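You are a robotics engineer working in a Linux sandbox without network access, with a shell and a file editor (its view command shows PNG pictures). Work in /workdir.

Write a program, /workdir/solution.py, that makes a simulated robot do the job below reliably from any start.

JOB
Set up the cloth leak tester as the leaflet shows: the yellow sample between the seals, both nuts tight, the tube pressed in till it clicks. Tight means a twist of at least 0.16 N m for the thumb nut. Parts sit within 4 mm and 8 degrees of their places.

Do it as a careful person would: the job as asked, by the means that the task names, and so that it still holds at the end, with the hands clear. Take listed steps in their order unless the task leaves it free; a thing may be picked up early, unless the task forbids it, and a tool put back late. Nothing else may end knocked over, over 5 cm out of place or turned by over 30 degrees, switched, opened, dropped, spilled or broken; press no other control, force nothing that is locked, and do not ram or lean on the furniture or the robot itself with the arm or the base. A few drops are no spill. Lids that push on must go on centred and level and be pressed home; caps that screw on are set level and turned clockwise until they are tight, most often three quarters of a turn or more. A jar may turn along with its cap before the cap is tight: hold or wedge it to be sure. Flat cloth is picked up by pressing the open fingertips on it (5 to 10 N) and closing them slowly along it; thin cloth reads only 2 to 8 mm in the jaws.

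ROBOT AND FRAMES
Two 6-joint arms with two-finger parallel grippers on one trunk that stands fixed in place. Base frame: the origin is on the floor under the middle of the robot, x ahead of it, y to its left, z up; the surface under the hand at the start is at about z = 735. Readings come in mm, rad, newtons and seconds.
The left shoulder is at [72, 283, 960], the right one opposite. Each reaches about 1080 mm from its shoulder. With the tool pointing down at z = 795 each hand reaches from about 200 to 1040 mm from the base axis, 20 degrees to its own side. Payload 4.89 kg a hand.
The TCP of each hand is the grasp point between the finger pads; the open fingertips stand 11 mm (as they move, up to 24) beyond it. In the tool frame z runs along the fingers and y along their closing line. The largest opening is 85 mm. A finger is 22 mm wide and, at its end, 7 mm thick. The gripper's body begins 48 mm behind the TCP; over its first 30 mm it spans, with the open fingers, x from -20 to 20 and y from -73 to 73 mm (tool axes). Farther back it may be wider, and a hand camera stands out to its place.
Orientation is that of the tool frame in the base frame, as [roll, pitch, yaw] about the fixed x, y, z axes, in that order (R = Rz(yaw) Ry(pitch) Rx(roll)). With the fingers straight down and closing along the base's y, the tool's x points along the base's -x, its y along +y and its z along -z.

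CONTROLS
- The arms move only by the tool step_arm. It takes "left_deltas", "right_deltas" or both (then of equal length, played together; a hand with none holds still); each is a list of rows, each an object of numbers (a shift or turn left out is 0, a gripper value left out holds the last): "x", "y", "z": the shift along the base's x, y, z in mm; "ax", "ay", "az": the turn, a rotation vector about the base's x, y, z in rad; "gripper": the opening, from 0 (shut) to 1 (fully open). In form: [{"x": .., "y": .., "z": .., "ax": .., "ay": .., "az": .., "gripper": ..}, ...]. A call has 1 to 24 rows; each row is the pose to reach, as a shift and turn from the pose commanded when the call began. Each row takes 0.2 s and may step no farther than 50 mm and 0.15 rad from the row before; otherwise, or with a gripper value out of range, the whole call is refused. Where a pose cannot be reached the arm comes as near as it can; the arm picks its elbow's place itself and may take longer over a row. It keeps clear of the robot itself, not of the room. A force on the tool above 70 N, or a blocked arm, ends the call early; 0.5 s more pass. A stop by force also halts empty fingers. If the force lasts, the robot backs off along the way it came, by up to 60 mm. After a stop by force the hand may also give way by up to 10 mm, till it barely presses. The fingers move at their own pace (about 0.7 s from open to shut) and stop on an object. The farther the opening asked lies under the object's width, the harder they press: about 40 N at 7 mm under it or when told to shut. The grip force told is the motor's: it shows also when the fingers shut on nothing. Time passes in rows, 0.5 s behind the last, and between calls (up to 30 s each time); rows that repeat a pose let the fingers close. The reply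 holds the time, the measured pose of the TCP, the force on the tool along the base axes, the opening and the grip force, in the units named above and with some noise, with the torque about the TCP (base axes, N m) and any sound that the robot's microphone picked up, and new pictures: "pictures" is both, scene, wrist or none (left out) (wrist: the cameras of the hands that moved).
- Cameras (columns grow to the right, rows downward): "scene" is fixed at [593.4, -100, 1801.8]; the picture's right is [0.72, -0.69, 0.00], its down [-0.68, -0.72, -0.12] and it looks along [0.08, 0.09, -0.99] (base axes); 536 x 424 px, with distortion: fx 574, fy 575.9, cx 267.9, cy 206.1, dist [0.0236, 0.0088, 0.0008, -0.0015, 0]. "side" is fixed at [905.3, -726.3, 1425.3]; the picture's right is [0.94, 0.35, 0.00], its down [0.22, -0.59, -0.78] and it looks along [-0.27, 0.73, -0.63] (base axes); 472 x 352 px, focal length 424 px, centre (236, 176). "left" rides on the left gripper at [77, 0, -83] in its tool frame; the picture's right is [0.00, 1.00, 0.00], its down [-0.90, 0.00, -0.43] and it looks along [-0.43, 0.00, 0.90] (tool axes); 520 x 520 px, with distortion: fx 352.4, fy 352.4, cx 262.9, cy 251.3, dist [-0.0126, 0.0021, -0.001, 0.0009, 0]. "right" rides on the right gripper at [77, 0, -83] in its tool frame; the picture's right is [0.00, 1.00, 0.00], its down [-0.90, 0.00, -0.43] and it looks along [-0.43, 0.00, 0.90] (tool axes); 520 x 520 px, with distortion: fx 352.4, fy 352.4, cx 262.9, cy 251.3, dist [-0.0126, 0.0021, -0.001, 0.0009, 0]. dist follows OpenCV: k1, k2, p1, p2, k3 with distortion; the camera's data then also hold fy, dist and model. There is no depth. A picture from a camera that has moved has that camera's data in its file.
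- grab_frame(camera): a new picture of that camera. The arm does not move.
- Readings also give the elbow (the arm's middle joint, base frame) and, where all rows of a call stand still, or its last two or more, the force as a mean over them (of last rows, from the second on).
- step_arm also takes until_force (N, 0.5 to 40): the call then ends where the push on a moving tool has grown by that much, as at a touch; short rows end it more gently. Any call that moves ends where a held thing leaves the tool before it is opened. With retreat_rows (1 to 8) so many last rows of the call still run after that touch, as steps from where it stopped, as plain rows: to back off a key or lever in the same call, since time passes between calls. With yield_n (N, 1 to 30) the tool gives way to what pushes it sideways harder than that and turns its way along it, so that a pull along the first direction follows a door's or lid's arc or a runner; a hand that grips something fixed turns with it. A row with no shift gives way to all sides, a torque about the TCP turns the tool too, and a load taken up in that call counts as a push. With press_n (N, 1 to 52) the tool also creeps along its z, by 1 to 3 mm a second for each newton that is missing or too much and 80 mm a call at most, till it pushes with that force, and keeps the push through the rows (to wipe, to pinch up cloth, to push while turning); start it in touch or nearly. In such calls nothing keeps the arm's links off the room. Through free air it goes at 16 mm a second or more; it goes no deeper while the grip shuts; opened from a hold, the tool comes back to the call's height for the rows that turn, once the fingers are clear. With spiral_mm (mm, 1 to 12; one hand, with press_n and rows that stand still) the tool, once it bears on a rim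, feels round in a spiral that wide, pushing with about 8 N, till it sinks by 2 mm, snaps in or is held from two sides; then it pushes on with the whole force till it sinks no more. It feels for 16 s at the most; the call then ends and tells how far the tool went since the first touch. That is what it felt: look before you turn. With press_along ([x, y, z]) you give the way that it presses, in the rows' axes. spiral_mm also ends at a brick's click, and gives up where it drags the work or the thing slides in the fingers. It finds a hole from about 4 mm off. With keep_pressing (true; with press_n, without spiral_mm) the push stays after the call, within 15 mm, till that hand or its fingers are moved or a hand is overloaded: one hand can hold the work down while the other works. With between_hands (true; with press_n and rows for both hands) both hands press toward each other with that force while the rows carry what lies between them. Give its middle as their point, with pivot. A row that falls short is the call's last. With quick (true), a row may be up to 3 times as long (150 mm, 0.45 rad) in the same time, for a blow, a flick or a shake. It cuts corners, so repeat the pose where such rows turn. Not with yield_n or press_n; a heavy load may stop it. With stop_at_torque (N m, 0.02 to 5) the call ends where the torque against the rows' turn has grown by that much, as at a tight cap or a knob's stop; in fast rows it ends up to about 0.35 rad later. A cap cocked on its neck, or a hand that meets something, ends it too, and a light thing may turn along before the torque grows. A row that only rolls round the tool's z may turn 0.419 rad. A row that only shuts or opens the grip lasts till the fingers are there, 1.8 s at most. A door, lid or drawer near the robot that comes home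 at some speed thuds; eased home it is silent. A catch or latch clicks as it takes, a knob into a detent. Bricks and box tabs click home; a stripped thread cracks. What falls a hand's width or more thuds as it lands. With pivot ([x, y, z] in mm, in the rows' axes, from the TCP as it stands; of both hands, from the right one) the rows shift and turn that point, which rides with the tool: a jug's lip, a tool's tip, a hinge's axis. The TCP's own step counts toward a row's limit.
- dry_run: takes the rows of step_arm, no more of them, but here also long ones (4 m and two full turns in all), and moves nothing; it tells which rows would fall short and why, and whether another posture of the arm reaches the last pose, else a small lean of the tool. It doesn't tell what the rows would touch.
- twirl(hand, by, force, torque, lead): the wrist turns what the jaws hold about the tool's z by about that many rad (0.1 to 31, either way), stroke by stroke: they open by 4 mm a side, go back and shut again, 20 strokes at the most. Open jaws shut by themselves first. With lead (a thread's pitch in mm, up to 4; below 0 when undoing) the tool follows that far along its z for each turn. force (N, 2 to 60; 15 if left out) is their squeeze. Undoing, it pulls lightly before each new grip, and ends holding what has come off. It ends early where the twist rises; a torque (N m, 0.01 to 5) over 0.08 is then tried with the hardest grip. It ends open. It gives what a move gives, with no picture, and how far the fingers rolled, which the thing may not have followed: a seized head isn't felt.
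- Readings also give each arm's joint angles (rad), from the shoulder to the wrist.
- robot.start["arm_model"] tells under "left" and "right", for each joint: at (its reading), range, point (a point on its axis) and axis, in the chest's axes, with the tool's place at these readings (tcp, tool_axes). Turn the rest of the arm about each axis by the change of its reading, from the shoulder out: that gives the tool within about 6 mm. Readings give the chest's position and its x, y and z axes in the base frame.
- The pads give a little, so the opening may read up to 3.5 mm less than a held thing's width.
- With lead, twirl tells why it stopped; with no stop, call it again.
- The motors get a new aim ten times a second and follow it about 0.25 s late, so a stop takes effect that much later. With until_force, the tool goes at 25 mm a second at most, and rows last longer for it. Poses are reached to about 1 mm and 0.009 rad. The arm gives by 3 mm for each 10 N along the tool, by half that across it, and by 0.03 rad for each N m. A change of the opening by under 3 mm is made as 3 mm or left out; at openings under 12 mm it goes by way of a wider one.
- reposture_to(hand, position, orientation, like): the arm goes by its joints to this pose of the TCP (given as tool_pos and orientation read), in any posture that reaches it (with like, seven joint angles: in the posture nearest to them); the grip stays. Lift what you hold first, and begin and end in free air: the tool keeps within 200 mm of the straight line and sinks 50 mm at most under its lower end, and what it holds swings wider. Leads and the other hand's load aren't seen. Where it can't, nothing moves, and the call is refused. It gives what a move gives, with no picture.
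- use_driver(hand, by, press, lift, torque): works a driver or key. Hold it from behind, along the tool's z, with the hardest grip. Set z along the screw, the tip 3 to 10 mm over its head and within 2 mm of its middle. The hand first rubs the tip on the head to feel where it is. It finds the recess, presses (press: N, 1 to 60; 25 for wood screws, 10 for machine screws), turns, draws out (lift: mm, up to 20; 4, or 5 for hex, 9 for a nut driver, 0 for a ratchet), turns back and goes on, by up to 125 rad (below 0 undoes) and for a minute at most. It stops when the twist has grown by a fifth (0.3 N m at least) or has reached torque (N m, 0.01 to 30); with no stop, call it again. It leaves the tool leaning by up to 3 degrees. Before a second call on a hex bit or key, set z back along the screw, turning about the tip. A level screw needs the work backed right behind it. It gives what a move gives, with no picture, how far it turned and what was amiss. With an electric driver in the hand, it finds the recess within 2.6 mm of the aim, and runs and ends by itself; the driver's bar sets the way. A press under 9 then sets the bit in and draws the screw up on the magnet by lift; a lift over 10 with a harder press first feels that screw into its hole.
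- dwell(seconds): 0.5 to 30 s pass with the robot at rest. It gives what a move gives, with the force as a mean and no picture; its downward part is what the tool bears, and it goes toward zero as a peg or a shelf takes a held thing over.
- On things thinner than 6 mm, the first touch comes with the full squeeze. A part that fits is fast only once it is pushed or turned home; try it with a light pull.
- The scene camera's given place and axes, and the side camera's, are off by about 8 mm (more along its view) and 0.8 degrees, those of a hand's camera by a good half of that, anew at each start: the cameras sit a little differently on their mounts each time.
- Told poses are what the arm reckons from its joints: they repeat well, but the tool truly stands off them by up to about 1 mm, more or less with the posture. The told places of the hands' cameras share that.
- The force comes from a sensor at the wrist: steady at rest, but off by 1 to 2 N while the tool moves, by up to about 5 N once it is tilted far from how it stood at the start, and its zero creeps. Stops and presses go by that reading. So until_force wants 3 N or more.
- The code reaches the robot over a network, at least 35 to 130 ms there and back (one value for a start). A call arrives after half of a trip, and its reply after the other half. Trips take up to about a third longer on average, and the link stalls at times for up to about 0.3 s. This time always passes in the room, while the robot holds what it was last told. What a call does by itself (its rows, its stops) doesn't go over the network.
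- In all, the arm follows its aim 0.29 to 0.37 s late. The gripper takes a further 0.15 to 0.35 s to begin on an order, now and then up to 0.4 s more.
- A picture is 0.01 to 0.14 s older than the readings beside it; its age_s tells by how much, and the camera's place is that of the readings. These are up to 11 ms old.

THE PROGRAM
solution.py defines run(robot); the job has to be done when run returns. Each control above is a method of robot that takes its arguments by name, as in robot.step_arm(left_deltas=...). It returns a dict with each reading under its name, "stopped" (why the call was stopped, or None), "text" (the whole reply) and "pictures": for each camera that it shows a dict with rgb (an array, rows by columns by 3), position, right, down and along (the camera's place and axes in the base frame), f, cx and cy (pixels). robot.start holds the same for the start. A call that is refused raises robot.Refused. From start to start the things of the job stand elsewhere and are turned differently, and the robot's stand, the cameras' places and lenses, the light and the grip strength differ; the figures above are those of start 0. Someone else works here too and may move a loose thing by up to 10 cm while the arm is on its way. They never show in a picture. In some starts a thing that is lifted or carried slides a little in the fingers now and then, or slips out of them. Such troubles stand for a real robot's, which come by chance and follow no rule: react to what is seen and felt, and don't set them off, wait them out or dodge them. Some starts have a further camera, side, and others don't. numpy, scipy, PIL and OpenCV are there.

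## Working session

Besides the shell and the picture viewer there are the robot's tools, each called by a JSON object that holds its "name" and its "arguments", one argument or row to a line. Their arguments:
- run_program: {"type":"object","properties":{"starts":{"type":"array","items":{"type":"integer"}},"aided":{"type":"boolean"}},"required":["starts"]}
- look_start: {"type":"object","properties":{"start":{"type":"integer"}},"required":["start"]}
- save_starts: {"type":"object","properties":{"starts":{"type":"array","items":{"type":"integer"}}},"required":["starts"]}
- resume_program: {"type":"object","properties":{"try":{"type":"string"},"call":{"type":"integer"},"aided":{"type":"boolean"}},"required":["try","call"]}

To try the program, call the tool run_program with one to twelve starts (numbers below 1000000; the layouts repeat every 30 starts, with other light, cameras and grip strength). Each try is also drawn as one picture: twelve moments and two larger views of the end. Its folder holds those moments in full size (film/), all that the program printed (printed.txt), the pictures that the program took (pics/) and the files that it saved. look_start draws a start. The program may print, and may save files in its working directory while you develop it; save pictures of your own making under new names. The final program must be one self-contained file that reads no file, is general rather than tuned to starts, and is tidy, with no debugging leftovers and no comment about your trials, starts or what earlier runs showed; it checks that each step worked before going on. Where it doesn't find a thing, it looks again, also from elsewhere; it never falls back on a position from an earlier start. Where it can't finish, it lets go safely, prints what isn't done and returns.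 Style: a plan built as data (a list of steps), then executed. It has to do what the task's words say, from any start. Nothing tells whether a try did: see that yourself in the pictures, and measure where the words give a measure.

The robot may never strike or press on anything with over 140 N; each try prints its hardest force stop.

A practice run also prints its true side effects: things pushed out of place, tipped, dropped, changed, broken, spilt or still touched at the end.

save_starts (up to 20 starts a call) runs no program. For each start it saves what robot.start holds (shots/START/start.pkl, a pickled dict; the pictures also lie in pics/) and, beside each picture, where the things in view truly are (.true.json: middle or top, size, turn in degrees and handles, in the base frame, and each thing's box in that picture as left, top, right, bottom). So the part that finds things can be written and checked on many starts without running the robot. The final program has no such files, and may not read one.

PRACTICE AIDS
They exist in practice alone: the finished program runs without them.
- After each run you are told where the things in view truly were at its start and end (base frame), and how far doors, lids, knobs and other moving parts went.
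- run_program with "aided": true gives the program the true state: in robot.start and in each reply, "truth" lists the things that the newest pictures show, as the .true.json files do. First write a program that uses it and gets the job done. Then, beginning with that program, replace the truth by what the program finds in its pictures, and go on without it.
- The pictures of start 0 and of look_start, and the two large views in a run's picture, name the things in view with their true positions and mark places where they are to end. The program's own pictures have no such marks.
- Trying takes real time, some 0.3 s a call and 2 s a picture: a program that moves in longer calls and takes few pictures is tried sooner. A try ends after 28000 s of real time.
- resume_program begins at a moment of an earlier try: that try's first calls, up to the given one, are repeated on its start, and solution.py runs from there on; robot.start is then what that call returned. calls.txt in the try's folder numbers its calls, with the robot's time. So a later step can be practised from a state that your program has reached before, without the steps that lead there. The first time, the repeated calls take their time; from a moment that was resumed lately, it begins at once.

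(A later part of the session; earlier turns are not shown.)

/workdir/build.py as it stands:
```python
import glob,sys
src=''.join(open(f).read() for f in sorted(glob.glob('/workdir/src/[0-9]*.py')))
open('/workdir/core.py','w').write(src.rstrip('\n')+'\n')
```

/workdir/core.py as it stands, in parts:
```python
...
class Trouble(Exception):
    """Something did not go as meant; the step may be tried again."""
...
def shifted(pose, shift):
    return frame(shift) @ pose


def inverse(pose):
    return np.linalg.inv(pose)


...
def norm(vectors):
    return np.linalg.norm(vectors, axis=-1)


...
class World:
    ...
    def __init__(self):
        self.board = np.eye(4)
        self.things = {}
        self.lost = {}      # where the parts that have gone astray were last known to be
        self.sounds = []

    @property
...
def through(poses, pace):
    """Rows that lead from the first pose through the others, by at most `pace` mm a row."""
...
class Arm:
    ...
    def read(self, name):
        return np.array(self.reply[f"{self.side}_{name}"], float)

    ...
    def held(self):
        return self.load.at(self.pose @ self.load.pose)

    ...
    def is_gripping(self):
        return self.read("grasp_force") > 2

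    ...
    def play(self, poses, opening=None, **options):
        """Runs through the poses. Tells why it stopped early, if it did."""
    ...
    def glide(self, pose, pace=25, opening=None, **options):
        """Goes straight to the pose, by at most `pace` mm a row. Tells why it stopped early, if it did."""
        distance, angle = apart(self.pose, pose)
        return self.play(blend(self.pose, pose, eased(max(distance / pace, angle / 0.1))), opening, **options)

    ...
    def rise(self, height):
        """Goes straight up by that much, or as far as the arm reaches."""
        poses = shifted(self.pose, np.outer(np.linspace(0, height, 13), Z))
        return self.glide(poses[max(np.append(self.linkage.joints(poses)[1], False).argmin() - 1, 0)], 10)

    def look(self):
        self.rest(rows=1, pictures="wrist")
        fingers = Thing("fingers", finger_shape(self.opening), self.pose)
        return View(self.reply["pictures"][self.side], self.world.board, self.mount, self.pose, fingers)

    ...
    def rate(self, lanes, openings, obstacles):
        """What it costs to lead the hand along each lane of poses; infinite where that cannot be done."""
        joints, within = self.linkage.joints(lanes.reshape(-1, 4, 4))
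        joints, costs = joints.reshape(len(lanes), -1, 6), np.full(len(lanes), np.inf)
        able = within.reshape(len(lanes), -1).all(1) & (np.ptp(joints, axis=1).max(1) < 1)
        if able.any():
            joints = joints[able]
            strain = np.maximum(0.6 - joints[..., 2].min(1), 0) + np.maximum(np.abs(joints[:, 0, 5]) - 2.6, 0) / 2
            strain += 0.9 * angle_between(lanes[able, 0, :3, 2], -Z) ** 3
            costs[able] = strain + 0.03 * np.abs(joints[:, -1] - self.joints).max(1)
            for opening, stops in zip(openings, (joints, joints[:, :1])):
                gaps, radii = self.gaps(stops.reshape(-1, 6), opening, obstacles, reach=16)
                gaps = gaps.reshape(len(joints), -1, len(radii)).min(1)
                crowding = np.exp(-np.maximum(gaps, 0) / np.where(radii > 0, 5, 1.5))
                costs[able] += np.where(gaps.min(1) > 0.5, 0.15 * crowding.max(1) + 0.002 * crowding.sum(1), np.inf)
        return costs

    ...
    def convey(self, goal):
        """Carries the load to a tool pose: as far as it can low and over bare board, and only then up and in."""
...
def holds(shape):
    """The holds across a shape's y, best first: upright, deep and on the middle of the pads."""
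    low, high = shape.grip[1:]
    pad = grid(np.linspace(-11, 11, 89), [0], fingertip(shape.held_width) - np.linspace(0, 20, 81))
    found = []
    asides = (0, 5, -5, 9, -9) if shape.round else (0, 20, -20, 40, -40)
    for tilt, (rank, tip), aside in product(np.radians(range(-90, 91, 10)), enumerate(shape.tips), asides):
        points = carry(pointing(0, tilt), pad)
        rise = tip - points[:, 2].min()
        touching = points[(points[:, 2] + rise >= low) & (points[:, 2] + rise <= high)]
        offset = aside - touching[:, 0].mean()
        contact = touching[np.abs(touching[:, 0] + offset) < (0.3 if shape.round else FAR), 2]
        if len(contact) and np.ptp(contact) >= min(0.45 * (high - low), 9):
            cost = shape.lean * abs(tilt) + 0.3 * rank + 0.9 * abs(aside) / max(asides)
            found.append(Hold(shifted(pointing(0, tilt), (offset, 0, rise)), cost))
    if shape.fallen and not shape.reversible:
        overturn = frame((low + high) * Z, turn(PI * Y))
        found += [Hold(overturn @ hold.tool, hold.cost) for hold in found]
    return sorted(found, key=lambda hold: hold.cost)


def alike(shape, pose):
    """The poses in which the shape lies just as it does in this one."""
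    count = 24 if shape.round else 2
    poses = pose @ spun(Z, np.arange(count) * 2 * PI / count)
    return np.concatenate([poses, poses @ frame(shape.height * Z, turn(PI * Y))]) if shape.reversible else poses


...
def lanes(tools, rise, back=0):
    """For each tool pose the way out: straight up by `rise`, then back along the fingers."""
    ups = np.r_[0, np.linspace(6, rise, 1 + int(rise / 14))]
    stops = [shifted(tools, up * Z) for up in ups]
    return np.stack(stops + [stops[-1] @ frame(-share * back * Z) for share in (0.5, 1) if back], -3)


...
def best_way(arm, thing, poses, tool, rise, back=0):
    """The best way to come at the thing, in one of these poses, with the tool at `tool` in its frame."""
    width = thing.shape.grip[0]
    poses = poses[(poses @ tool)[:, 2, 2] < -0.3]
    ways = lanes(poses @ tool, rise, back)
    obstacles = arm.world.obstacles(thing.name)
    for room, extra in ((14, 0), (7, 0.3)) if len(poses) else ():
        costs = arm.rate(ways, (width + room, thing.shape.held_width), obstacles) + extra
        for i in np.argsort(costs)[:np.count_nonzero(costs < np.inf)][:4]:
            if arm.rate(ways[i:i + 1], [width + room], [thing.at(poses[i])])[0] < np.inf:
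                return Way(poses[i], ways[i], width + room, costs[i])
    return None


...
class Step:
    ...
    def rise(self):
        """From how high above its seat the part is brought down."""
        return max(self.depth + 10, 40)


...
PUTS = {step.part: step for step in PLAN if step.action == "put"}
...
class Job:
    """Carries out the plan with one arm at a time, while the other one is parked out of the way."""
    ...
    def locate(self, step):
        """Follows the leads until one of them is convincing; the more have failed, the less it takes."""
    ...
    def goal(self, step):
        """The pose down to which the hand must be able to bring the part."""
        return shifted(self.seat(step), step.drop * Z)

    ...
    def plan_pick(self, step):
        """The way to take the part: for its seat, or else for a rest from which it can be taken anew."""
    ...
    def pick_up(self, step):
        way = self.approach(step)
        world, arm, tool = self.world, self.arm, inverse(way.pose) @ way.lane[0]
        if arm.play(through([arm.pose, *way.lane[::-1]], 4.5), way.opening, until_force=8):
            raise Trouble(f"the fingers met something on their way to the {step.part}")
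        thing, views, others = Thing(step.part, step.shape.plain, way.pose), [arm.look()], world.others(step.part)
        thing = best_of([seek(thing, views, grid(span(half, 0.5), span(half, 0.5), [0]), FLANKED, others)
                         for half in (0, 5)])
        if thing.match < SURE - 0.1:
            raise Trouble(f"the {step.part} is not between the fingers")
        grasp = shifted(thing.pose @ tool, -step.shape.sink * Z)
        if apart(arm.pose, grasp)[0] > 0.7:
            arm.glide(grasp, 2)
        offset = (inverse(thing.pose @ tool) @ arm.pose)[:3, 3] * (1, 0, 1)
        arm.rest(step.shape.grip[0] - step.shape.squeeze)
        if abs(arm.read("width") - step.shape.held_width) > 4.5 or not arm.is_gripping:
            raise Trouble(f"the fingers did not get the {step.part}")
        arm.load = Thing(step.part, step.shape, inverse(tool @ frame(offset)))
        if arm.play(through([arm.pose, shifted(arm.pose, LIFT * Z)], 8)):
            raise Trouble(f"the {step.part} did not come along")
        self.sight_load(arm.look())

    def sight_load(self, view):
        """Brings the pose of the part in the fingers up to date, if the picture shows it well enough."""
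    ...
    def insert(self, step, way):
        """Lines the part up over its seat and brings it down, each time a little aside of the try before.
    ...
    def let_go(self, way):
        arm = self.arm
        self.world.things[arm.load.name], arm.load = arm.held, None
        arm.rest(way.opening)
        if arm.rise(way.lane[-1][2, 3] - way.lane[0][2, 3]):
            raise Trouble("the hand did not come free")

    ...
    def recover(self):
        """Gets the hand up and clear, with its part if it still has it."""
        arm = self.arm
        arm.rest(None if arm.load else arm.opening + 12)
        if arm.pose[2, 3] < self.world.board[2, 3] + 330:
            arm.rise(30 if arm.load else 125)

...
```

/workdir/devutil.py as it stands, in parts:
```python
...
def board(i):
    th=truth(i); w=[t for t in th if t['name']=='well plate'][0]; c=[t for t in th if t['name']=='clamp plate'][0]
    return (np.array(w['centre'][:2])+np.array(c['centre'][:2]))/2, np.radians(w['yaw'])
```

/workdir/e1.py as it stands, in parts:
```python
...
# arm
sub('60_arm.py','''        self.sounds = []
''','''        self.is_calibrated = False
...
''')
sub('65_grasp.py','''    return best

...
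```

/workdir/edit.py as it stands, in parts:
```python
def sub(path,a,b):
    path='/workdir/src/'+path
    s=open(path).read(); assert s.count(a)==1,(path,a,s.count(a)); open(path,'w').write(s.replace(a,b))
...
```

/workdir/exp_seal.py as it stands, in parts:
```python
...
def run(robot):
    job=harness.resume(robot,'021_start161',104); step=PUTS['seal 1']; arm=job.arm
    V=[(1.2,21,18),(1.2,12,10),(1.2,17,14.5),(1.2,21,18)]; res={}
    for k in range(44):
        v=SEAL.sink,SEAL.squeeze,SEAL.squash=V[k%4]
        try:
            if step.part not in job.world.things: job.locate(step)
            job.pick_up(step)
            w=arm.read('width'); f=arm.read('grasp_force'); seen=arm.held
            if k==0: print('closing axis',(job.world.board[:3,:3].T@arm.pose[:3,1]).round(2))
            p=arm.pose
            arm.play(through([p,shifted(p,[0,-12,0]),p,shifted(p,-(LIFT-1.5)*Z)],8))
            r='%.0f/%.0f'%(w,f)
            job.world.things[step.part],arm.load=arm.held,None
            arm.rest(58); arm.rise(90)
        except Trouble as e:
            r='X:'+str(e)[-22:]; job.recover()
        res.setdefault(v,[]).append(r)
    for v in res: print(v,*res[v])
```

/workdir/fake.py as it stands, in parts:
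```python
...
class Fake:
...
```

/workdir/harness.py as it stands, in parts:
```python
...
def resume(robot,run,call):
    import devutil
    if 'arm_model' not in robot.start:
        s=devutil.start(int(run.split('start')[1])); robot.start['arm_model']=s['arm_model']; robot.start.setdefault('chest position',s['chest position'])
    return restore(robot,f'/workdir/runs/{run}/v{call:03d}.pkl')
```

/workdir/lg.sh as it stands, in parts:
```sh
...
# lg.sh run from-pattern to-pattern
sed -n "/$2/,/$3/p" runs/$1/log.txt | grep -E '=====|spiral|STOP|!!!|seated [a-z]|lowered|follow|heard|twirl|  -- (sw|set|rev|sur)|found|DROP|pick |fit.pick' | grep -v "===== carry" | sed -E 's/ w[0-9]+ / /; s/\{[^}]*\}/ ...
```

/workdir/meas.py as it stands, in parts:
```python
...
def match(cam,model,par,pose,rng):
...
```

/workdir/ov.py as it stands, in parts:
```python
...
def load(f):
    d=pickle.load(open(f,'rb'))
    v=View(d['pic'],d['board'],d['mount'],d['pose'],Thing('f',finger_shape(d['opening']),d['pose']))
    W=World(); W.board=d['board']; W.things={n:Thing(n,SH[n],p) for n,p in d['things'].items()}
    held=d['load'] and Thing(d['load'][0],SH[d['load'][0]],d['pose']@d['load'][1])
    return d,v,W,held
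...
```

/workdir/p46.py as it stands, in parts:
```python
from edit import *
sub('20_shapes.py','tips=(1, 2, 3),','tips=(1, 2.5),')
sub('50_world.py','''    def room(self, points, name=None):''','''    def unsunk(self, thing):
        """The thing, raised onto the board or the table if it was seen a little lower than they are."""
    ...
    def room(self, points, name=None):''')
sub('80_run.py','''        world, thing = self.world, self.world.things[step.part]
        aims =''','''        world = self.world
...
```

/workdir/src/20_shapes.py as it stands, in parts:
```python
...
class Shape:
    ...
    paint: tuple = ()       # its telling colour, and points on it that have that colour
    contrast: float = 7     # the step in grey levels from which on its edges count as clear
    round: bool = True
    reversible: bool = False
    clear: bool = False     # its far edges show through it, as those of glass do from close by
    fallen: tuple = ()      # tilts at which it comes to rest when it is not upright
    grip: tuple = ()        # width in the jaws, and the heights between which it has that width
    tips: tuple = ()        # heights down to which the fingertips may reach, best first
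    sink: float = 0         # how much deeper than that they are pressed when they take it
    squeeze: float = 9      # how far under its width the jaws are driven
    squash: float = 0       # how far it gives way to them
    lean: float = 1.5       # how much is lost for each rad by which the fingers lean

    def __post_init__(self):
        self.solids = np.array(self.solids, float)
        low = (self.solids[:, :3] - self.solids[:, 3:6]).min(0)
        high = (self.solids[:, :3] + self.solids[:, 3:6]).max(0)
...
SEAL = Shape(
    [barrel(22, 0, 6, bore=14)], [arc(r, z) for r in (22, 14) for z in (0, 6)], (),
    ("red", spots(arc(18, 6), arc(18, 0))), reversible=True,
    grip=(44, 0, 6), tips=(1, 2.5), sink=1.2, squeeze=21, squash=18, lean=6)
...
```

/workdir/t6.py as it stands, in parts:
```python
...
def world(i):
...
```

View /workdir/v/a.png

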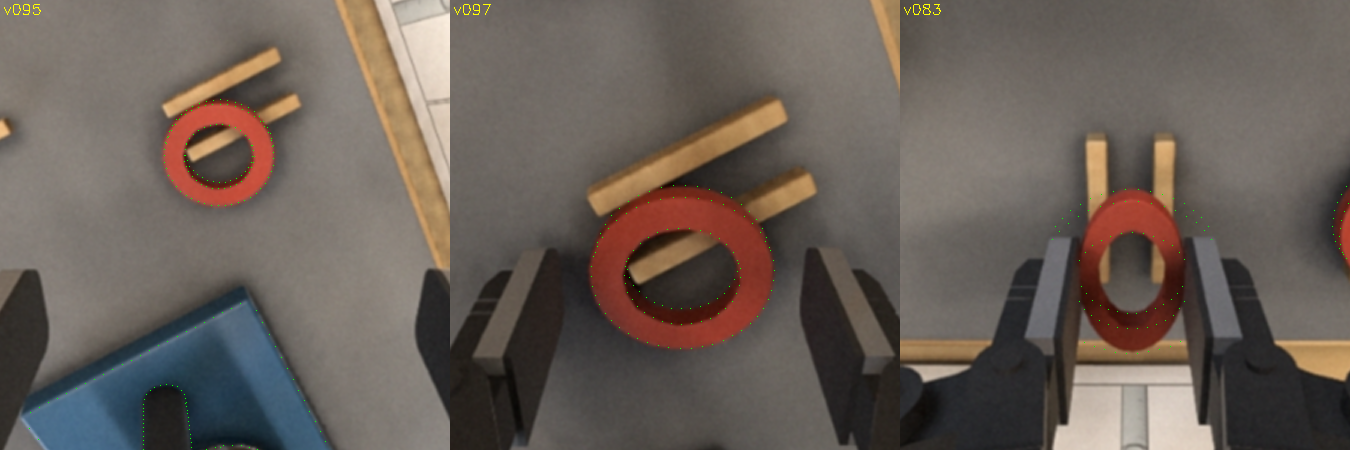

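```bash
cd /workdir; cat > p47.py <<'E'
from edit import *
sub('20_shapes.py','''    sink: float = 0 ''','''    wall: float = 0         # how far from its middle the jaws close, if it is a ring that is taken by its wall
    rooms: tuple = (14, 7)  # how much wider than that width they are opened, best first
    sink: float = 0 ''')
sub('65_grasp.py','''    for tilt, (rank, tip), aside in product(np.radians(range(-90, 91, 10)), enumerate(shape.tips), asides):''',
'''    tilts, walls = np.radians(range(-90, 91, 10)), {shape.wall, -shape.wall}
    for tilt, (rank, tip), aside, wall in product(tilts, enumerate(shape.tips), asides, walls):''')
sub('65_grasp.py','(offset, 0, rise)), cost))','(offset, wall, rise)), cost))')
sub('65_grasp.py','for room, extra in ((14, 0), (7, 0.3)) if len(poses) else ():','for room, extra in zip(thing.shape.rooms, (0, 0.3)) if len(poses) else ():')
sub('50_world.py','''        self.sounds = []
''','''        self.misses = []    # tool poses at which a grip has failed
        self.sounds = []
''')
sub('60_arm.py','''            for opening, stops in zip(openings''','''            for miss in self.world.misses:
                change = np.abs(inverse(miss) @ lanes[:, 0])
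                costs += 0.3 * ((norm(change[:, :3, 3]) < 15) & (change[:, 1, 1] > 0.85) & (change[:, 2, 2] > 0.97))
            for opening, stops in zip(openings''')
sub('80_run.py','''        if arm.play(through([arm.pose, *way.lane[::-1]], 4.5)''','''        world.misses.append(way.lane[0])    # until the part is seen to come along
        if arm.play(through([arm.pose, *way.lane[::-1]], 4.5)''')
sub('80_run.py','''            raise Trouble(f"the {step.part} did not come along")
''','''            raise Trouble(f"the {step.part} did not come along")
        world.misses.pop()
''')
sub('80_run.py','''        if abs(arm.read("width") - step.shape.held_width) > 4.5 or not arm.is_gripping:''',
'''        if not -4.5 < arm.read("width") - step.shape.held_width < 4.5 + step.shape.squash or not arm.is_gripping:''')
E
python3 p47.py; python3 build.py
cat > exp_carry.py <<'E'
import sys; sys.path.insert(0,'/workdir')
import core, harness
from core import *
WALL=replace(SEAL,grip=(13.3,0,6),wall=15.3,rooms=(10,),sink=0,squeeze=6,squash=0,tips=(1,2.5))
def run(robot):
    job=harness.resume(robot,'021_start161',104); arm=job.arm; res={0:[],1:[]}
    home=job.world.things['seal 1'].pose
    for k in range(36):
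        kind=int(k%3==2); shape=[WALL,SEAL][kind]
        step=replace(PUTS['seal 1'],shape=shape,drop=[0,2][kind])
        try:
            if step.part not in job.world.things: job.locate(step)
            job.world.things[step.part].shape=shape
            job.pick_up(step)
            w=arm.read('width'); f=arm.read('grasp_force')
            way=best_way(arm, arm.load, alike(step.shape, job.goal(step)), inverse(arm.load.pose), step.rise)
            arm.convey(way.lane[-1]); job.sight_load(arm.look()); tilt=np.degrees(arm.held.tilt)
            way=best_way(arm, arm.load, alike(step.shape, shifted(home,2*Z)), inverse(arm.load.pose), 30)
            arm.convey(way.lane[-1]); arm.glide(way.lane[0],8)
            r='%.0f/%.0f/%.0f'%(w,f,tilt)
            job.let_go(way); arm.rise(60)
        except Trouble as e:
            r='X:'+str(e)[-22:]; job.recover()
        res[kind].append(r)
    print('wall',*res[0]); print('outside',*res[1])
E
cp exp_carry.py solution.py; export OMP_NUM_THREADS=1; python3 - <<'E'
import ov,time
from core import *
import fake
WALL=replace(SEAL,grip=(13.3,0,6),wall=15.3,rooms=(10,),sink=0,squeeze=6,squash=0,tips=(1,2.5))
d,v,W,h=ov.load('runs/021_start161/v104.pkl')
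f=fake.Fake(11); f.shape=None; J=f.job=Job(f); J.world.board[:]=W.board; J.world.things=W.things
step=replace(PUTS['seal 1'],shape=WALL,drop=0); J.world.things['seal 1'].shape=WALL
t=time.time(); w=J.plan_pick(step); print(w.cost,w.opening,(inverse(w.pose)@w.lane[0]).round(1),time.time()-t,len(holds(WALL)))
E
```

```text
0.34960210292552246 23.3 [[ -1.    0.   -0.    0. ]
 [  0.    1.   -0.  -15.3]
 [  0.    0.   -1.   25.4]
 [  0.    0.    0.    1. ]] 0.21818923950195312 136
```

{"name": "resume_program", "arguments": {
  "try": "021_start161",
  "call": 104
}}

```text
start 161: the program ran to its end; ended at 5376 s after 1660 calls; force stops 0; side effects: tester seal0 is still touched; picture: runs/028_start161/film.png
truly, at the start (base frame, mm): drip cup middle [320.0, -536.0, 769.0], turned -14.0 degrees; leg sleeve middle [266.0, -202.0, 762.0], turned 14.0 degrees; leg sleeve middle [354.0, -452.0, 773.0], turned -24.0 degrees; well plate middle [445.0, -320.0, 769.0], turned -90.0 degrees; seal ring middle [550.0, -390.0, 757.0], turned -90.0 degrees; seal ring middle [550.0, -305.0, 757.0], turned -90.0 degrees; cloth sample hoop middle [550.0, -220.0, 758.0], turned -90.0 degrees; clamp plate middle [445.0, -780.0, 766.0], turned -90.0 degrees; funnel middle [478.0, -907.0, 776.0], turned -32.0 degrees; thumb nut middle [321.0, -729.0, 753.0], turned 45.0 degrees; thumb nut middle [335.0, -790.0, 753.0], turned -90.0 degrees; sight tube middle [555.0, -720.0, 821.0], turned -90.0 degrees
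truly, at the end (base frame, mm): drip cup middle [465.0, -550.0, 785.0], turned 32.0 degrees; leg sleeve middle [465.0, -608.0, 789.0], turned -9.0 degrees; well plate middle [465.0, -550.0, 832.0], turned -90.0 degrees; seal ring middle [595.0, 2.0, 1022.0], turned 50.0 degrees; seal ring middle [550.0, -305.0, 757.0], turned -90.0 degrees; cloth sample hoop middle [550.0, -220.0, 758.0], turned -90.0 degrees; clamp plate middle [445.0, -780.0, 766.0], turned -90.0 degrees; funnel middle [478.0, -907.0, 776.0], turned -32.0 degrees; thumb nut middle [321.0, -729.0, 753.0], turned 45.0 degrees; thumb nut middle [335.0, -790.0, 753.0], turned -90.0 degrees; sight tube middle [555.0, -720.0, 821.0], turned -90.0 degrees
wall 13/32/0 12/25/0 X: is nowhere to be seen X: is nowhere to be seen 12/19/0 X: 1 is not where it was X: is nowhere to be seen X: is nowhere to be seen 12/19/0 X: 1 is not where it was X: is nowhere to be seen X: is nowhere to be seen 13/32/0 13/32/0 12/19/0 X: 1 is not where it was X: is nowhere to be seen X: is nowhere to be seen 12/19/0 X: 1 is not where it was X: is nowhere to be seen 13/24/0 13/24/0 X: 1 is not where it was
outside X: 1 is not where it was X: is nowhere to be seen X: is nowhere to be seen 26/11/0 X: is nowhere to be seen X: is nowhere to be seen 26/13/0 X: is nowhere to be seen 26/12/0 X: is nowhere to be seen X:ped out of the fingers X: is nowhere to be seen
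```

```bash
cd /workdir; cp core_v4.py solution.py; grep -E "^[0-9]+ |follow|load|found" runs/028_start161/log.txt | sed -E 's/ w[0-9]+ / /; s/\{[^}]*\}//; s/ +/ /g' | cut -c1-130 | sed -n 1,52p
```

```text
1 t282 4r g85 d [ -0. -15.3 0.5] err [0.1 0.1 0.2] z 870.9 F [-0.6 0.5 0.2] w 85.3 0.1 
2 t283 1r d [0. 0. 0.] err [-0.1 0.1 0. ] z 870.9 F [-0.3 0.6 0.4] w 85.3 0.0 
 follow seal 1 0.81 [-160.4 105. 11.4] tilt 0
3 t289 23r g23 d [ -0.1 0.2 -91.7] err [ 0.4 -0.1 0.3] z 779.5 F [0.3 0.5 0.3] w 23.5 0.0 
4 t290 1r d [0. 0. 0.] err [0.1 0. 0.1] z 779.6 F [-0.1 0.4 0.5] w 23.5 0.1 
5 t292 3r g7 d [0. 0. 0.] err [ 0. 0. -0.1] z 779.5 F [0.3 0.4 0.3] w 12.7 32.1 
6 t294 4r d [ 0. 0. 32.] err [-0.4 -0.1 -0.8] z 810.7 F [ 0.2 0.4 -0.7] w 12.7 32.0 
7 t294 1r d [0. 0. 0.] err [0.1 0. 0. ] z 810.7 F [ 0.1 0.2 -0.5] w 12.7 31.7 
 load seal 1 0.80 d [-0.52 0.24 -0.18] deg [-0. -0.3 -0. ]
8 t299 17r d [-71. -25.7 9.9] err [-0.5 -0.3 -0.1] z 820.5 F [ 0.4 0.4 -0.5] w 12.4 31.2 
9 t303 18r d [ -29.5 -119.7 69.8] err [ 0.6 -0.1 0.6] z 890.9 F [0.2 0.8 0. ] w 12.4 31.4 
10 t304 1r d [0. 0. 0.] err [0.1 0. 0. ] z 890.9 F [0.5 0.5 0.2] w 12.4 31.3 
 load seal 1 0.74 d [-0.03 0.09 -0.05] deg [-0. 0.2 -0. ]
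11 t310 21r d [ 88.9 150.1 -80.4] err [ 0.1 0. -0.1] z 810.4 F [0. 0.7 0.3] w 12.4 31.8 
12 t312 7r d [ -0.1 -0. -29.9] err [-0.2 0.7 -0.2] z 780.3 F [ 0.1 0.6 -0.4] w 12.4 31.8 
13 t313 3r g23 d [0. 0. 0.] err [-0.1 0. 0. ] z 780.3 F [ 0.3 0.4 -0.4] w 23.5 0.0 
14 t315 6r d [ 0. 0. 30.] err [ 0.4 -0.5 0.8] z 811.1 F [ 0. 0.4 -0.8] w 23.5 0.0 
15 t318 9r d [ 0. 0. 60.] err [-0.3 0.1 -0.5] z 870.6 F [ 0. 0.9 -0.3] w 23.5 0.1 
16 t320 4r g85 d [0.7 0.3 2. ] err [ 0.5 0.2 -0.1] z 872.5 F [ 0. 1. -0.7] w 85.3 0.2 
17 t321 1r d [0. 0. 0.] err [ 0.1 -0.1 0.1] z 872.6 F [ 0.1 0.8 -0.7] w 85.3 0.1 
 follow seal 1 0.81 [-161.2 103.6 12.6] tilt 0
18 t327 23r g23 d [ -2.1 0.5 -92.1] err [-0.7 0.3 -0. ] z 780.5 F [-0.3 0.6 0.4] w 23.2 0.0 
19 t328 1r d [0. 0. 0.] err [0. 0. 0.1] z 780.6 F [-0.4 0.8 0.3] w 23.2 0.0 
20 t330 4r d [ 0.9 -0.3 -0.5] err [-0.1 -0.4 -0.5] z 779.6 F [-0.3 0.6 0.3] w 23.2 0.1 
21 t331 3r g7 d [0. 0. 0.] err [-0.1 0. 0.1] z 779.7 F [-0.2 0.8 0.2] w 12.4 23.9 
22 t333 4r d [ 0. 0. 32.] err [0. 0.2 0. ] z 811.7 F [-0.1 0.6 -0.2] w 12.4 24.6 
23 t334 1r d [0. 0. 0.] err [0.1 0. 0.3] z 812.0 F [-0.1 0.4 0.2] w 12.4 24.6 
 load seal 1 0.79 d [0.04 0.23 0.02] deg [-0. 0.1 0. ]
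24 t337 10r d [-58.7 -31. 8.4] err [ 0.6 -0.3 -0.2] z 820.2 F [0.3 0.6 0. ] w 12.4 24.4 
25 t341 18r d [ -30.6 -119.7 69.9] err [-0.6 0. 0.3] z 890.4 F [-0.2 0.1 -0.2] w 12.4 24.0 
26 t342 1r d [0. 0. 0.] err [0. 0. 0.] z 890.4 F [0. 0.3 0.1] w 12.4 23.7 
 load seal 1 0.73 d [-0.03 0.04 0.08] deg [-0. -0. 0.]
27 t347 21r d [ 90.3 150. -80. ] err [0.3 0.2 0. ] z 810.4 F [-0.2 0.3 0. ] w 12.4 24.0 
28 t350 7r d [ -0.3 -0.2 -30. ] err [-0.4 0.2 0. ] z 780.4 F [-0.3 0.5 -0.3] w 12.4 24.0 
29 t351 3r g23 d [0. 0. 0.] err [ 0. -0.1 0.1] z 780.5 F [-0.3 0.4 -0.1] w 23.5 0.1 
30 t353 6r d [ 0. 0. 30.] err [ 0.5 -0.3 0.1] z 810.6 F [-0.1 1.1 -0.7] w 23.5 0.1 
31 t356 9r d [ 0. 0. 60.] err [-0.4 0.2 0.1] z 870.7 F [ 0.2 0.2 -0.7] w 23.5 0.1 
32 t357 4r g85 d [11. 11.2 1.6] err [ 0.2 -0.2 -0.7] z 871.6 F [0.1 0.5 0.2] w 85.3 0.1 
33 t358 1r d [0. 0. 0.] err [-0.1 -0.1 -0.1] z 871.5 F [-0.2 0.5 -0.2] w 85.3 0.0 
34 t360 3r g85 d [0. 0. 0.] err [0. 0. 0.] z 871.5 F [-0.1 0.2 0.3] w 85.3 0.0 
35 t364 16r d [ 0. 0. 125.] err [-0.2 0.4 0.1] z 996.6 F [ 0.3 0.3 -0.5] w 85.3 0.0 
36 t367 10r g85 d [-59.8 0.1 -10.5] err [0.4 0.1 0.6] z 986.7 F [ 0.5 0. -0.4] w 85.3 0.0 
37 t368 1r d [0. 0. 0.] err [0. 0.1 0. ] z 986.7 F [ 0.2 -0.1 -0.1] w 85.3 0.1 
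38 t372 19r g85 d [ 65.9 -18.5 6.4] err [ 0. -0.1 -0.3] z 992.8 F [ 0.2 0.2 -0.5] w 85.3 0.1 
39 t373 1r d [0. 0. 0.] err [0. 0.1 0.1] z 992.9 F [ 0.1 0. -0.5] w 85.3 0.0 
40 t378 17r g85 d [ 0.3 19.2 0.1] err [-0.1 -0.3 -0.2] z 992.8 F [ 0. -0.2 -0.3] w 85.3 0.0 
41 t382 17r g85 d [-0.2 17.7 0.3] err [ 0.1 -0.6 -0.2] z 992.9 F [-0.1 -0.1 -0.3] w 85.3 0.0 
42 t383 1r d [0. 0. 0.] err [0. 0. 0.] z 992.9 F [-0.1 -0.1 -0.3] w 85.3 0.0 
 found None
43 t390 19r g85 d [-174. 181.9 128.6] err [0.2 0.9 0.6] z 1122.1 F [ 0. 0.3 -0.2] w 85.3 0.2 
44 t390 1r d [0. 0. 0.] err [ 0.1 -0.1 -0.1] z 1122.0 F [ 0.8 0.2 -0.1] w 85.3 0.0 
45 t393 9r g85 d [ -0.8 -240.8 -0.5] err [-0.6 -0.2 -0. ] z 1121.5 F [ 0. 0.5 -0.4] w 85.3 0.0 
```

```bash
cd /workdir; export OMP_NUM_THREADS=1; R=runs/028_start161; python3 ov.py 0.8 3 $R/v023.pkl $R/v033.pkl $R/v037.pkl
```

```text
(no output)
```

View /workdir/v/a.png

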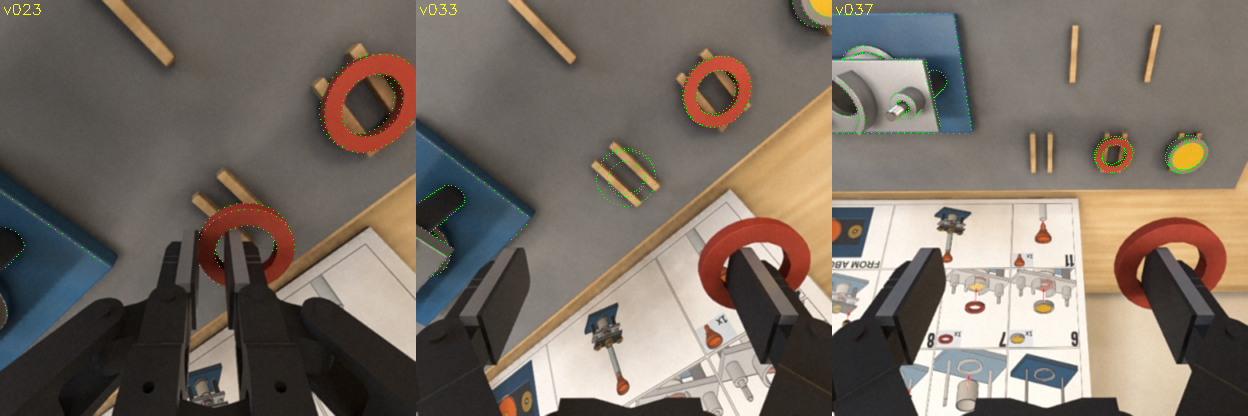

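```bash
cd /workdir; python3 - <<'E'
import re,glob
import numpy as np
for f in sorted(glob.glob('runs/02[0-6]*/log.txt')):
    out=[]
    for l in open(f):
        m=re.match(r'   load (.*) (\d\.\d\d) d \[(.*?)\] deg \[(.*?)\]',l)
        if m:
            d=np.array(m[3].split(),float); a=np.array(m[4].split(),float)
            if np.abs(d).max()>1.6 or np.abs(a).max()>3: out.append(f'{m[1]} {d.round(0)} {a[1]:.0f}deg')
        if 'slipped' in l: out.append('SLIP '+l.split('the ')[1].split(' slipped')[0])
    print(f[5:17],'; '.join(out)[:330])
E
grep -B4 "left the tool" runs/028_start161/log.txt | sed -E 's/ w[0-9]+ / /; s/\{[^}]*\}//; s/ +/ /g' | cut -c1-140 | tail -12
```

```text
020_start100 
020_start121 
020_start132 funnel [ 0. -0. -2.] 5deg; funnel [ 0.  0. -3.] 5deg; funnel [ 0.  0. -2.] 4deg
020_start145 funnel [ 0.  0. -2.] 4deg; funnel [ 0.  0. -2.] 4deg; funnel [ 1. -0. -2.] 4deg; funnel [ 1.  0. -3.] 5deg
021_start121 
021_start153 SLIP sleeve 2; nut 2 [-2. -0.  3.] -3deg
021_start158 SLIP funnel
021_start161 SLIP seal 1; SLIP seal 1; SLIP seal 2; nut 1 [ 0. -0. -2.] -0deg; nut 2 [-1. -0.  2.] -2deg
021_start168 
021_start171 
022_start161 
023_start161 seal 1 [-1. -0.  3.] -0deg; seal 1 [ 2. -0.  0.] 2deg
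026_start254 SLIP hoop; SLIP nut 1; nut 1 [-2.  0.  5.] -2deg
026_start260 SLIP seal 2; nut 2 [-0. -0.  3.] -0deg; funnel [-2.  0.  1.] -1deg
1549 t5060 3r g23 d [0. 0. 0.] err [-0.2 0.1 0.4] z 778.7 F [ 0.6 -0.5 -0.1] w 25.7 12.2 
1550 t5062 4r d [ 0. 0. 32.] err [-0.5 0.1 -0.1] z 810.6 F [ 0.8 -0.1 -0.4] w 25.7 12.7 
1551 t5062 1r d [0. 0. 0.] err [ 0.2 0. -0.1] z 810.5 F [ 0.6 -0.1 -0.8] w 25.7 11.6 
 load seal 1 0.29 d [ 0.32 -0.02 0.1 ] deg [-0. 0.2 -0. ]
1552 t5064 10r d [ 4.8 -101.6 8.6] err [ 0.2 58.6 0.8] z 819.9 F [ 0.5 -0.2 0. ] w 23.2 0.1 STOP row 5: the held thing left the tool 
```

```bash
cd /workdir; cat > p48.py <<'E'
from edit import *
sub('20_shapes.py','''    wall: float = 0         # how far from its middle the jaws close, if it is a ring that is taken by its wall
    rooms: tuple = (14, 7)  # how much wider than that width they are opened, best first
''','')
sub('65_grasp.py','''    tilts, walls = np.radians(range(-90, 91, 10)), {shape.wall, -shape.wall}
    for tilt, (rank, tip), aside, wall in product(tilts, enumerate(shape.tips), asides, walls):''','''    for tilt, (rank, tip), aside in product(np.radians(range(-90, 91, 10)), enumerate(shape.tips), asides):''')
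sub('65_grasp.py','(offset, wall, rise)), cost))','(offset, 0, rise)), cost))')
sub('65_grasp.py','for room, extra in zip(thing.shape.rooms, (0, 0.3)) if len(poses) else ():','for room, extra in ((14, 0), (7, 0.3)) if len(poses) else ():')
E
python3 p48.py; python3 build.py; diff core_v4.py core.py; awk 'length>120{print FILENAME": "FNR}' core.py; export OMP_NUM_THREADS=1; python3 fake.py 4; cp inject_solution.py solution.py; rm -rf runs/028_start161/v[0-9][0-9][0-9][0-9].pkl runs/028_start161/v[1-9]*.pkl runs/028_start161/pics runs/023_start161/*.pkl; df -h . | tail -1
```

```text
254c254
<     grip=(44, 0, 6), tips=(1,), sink=1.2, squeeze=21, squash=18, lean=6)
---
>     grip=(44, 0, 6), tips=(1, 2.5), sink=1.2, squeeze=21, squash=18, lean=6)
773a774
>         self.misses = []    # tool poses at which a grip has failed
803a805,810
>     def unsunk(self, thing):
>         """The thing, raised onto the board or the table if it was seen a little lower than they are."""
>         furniture = self.obstacles()[0]
>         depth = -furniture.distance(carry(thing.pose, thing.shape.hull)).min()
>         return thing.at(shifted(thing.pose, np.clip(depth, 0, 3) * Z))
> 
1045a1053,1055
>             for miss in self.world.misses:
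>                 change = np.abs(inverse(miss) @ lanes[:, 0])
>                 costs += 0.3 * ((norm(change[:, :3, 3]) < 15) & (change[:, 1, 1] > 0.85) & (change[:, 2, 2] > 0.97))
1545c1555,1556
<         world, thing = self.world, self.world.things[step.part]
---
>         world = self.world
>         thing = world.unsunk(world.things[step.part])
1570a1582
>         world.misses.append(way.lane[0])    # until the part is seen to come along
1583c1595
<         if abs(arm.read("width") - step.shape.held_width) > 4.5 or not arm.is_gripping:
---
>         if not -4.5 < arm.read("width") - step.shape.held_width < 4.5 + step.shape.squash or not arm.is_gripping:
1587a1600
>         world.misses.pop()
4 [4, 10] rrrrrrrrrrrrrrrr t479 [5]
/dev/vda        252G  5.1G   77G   7% /
```

```bash
cd /workdir && ls && cat inject_solution.py && cmp solution.py inject_solution.py; wc -l core.py core_v4.py; ls runs | tail -5
```

```text
__pycache__
build.py
core.py
core_v4.py
dev_solution.py
devutil.py
e1.py
e2.py
e3.py
e4.py
e5.py
e6.py
e7.py
e8.py
e9.py
edit.py
exp_carry.py
exp_seal.py
fake.py
harness.py
he4.npy
inject_solution.py
lg.sh
lib0.py
m1.py
m2.py
m3.py
m4.py
meas.py
mont.py
o1.txt
o2.txt
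ov.py
overview.py
p30.py
p31.py
p32.py
p33.py
p34.py
p35.py
p36.py
p37.py
p38.py
p39.py
p40.py
p41.py
p42.py
p43.py
p44.py
p45.py
p46.py
p47.py
p48.py
pics
pics_util.py
plot.py
runs
sheet.py
shots
solution.py
solution_keep.py
src
src_v1
src_v2
src_v3
src_v4
start0
t1.py
t10.py
t11.py
t12.py
t13.py
t14.py
t15.py
t16.py
t17.py
t18.py
t19.py
t2.py
t20.py
t21.py
t22.py
t23.py
t24.py
t25.py
t26.py
t27.py
t28.py
t29.py
t3.py
t30.py
t31.py
t32.py
t33.py
t34.py
t35.py
t36.py
t37.py
t38.py
t39.py
t4.py
t40.py
t41.py
t42.py
t43.py
t44.py
t45.py
t5.py
t6.py
t7.py
t8.py
t9.py
table.py
v
import sys; sys.path.insert(0,'/workdir')
import core, harness
harness.DROP.update({'*':0.55,'well':0.3,'clamp':0.3})
def run(robot):
    core.run(harness.install(robot))
  1829 core.py
  1816 core_v4.py
  3645 total
025_start260
026_start254
026_start260
027_start161
028_start161
```

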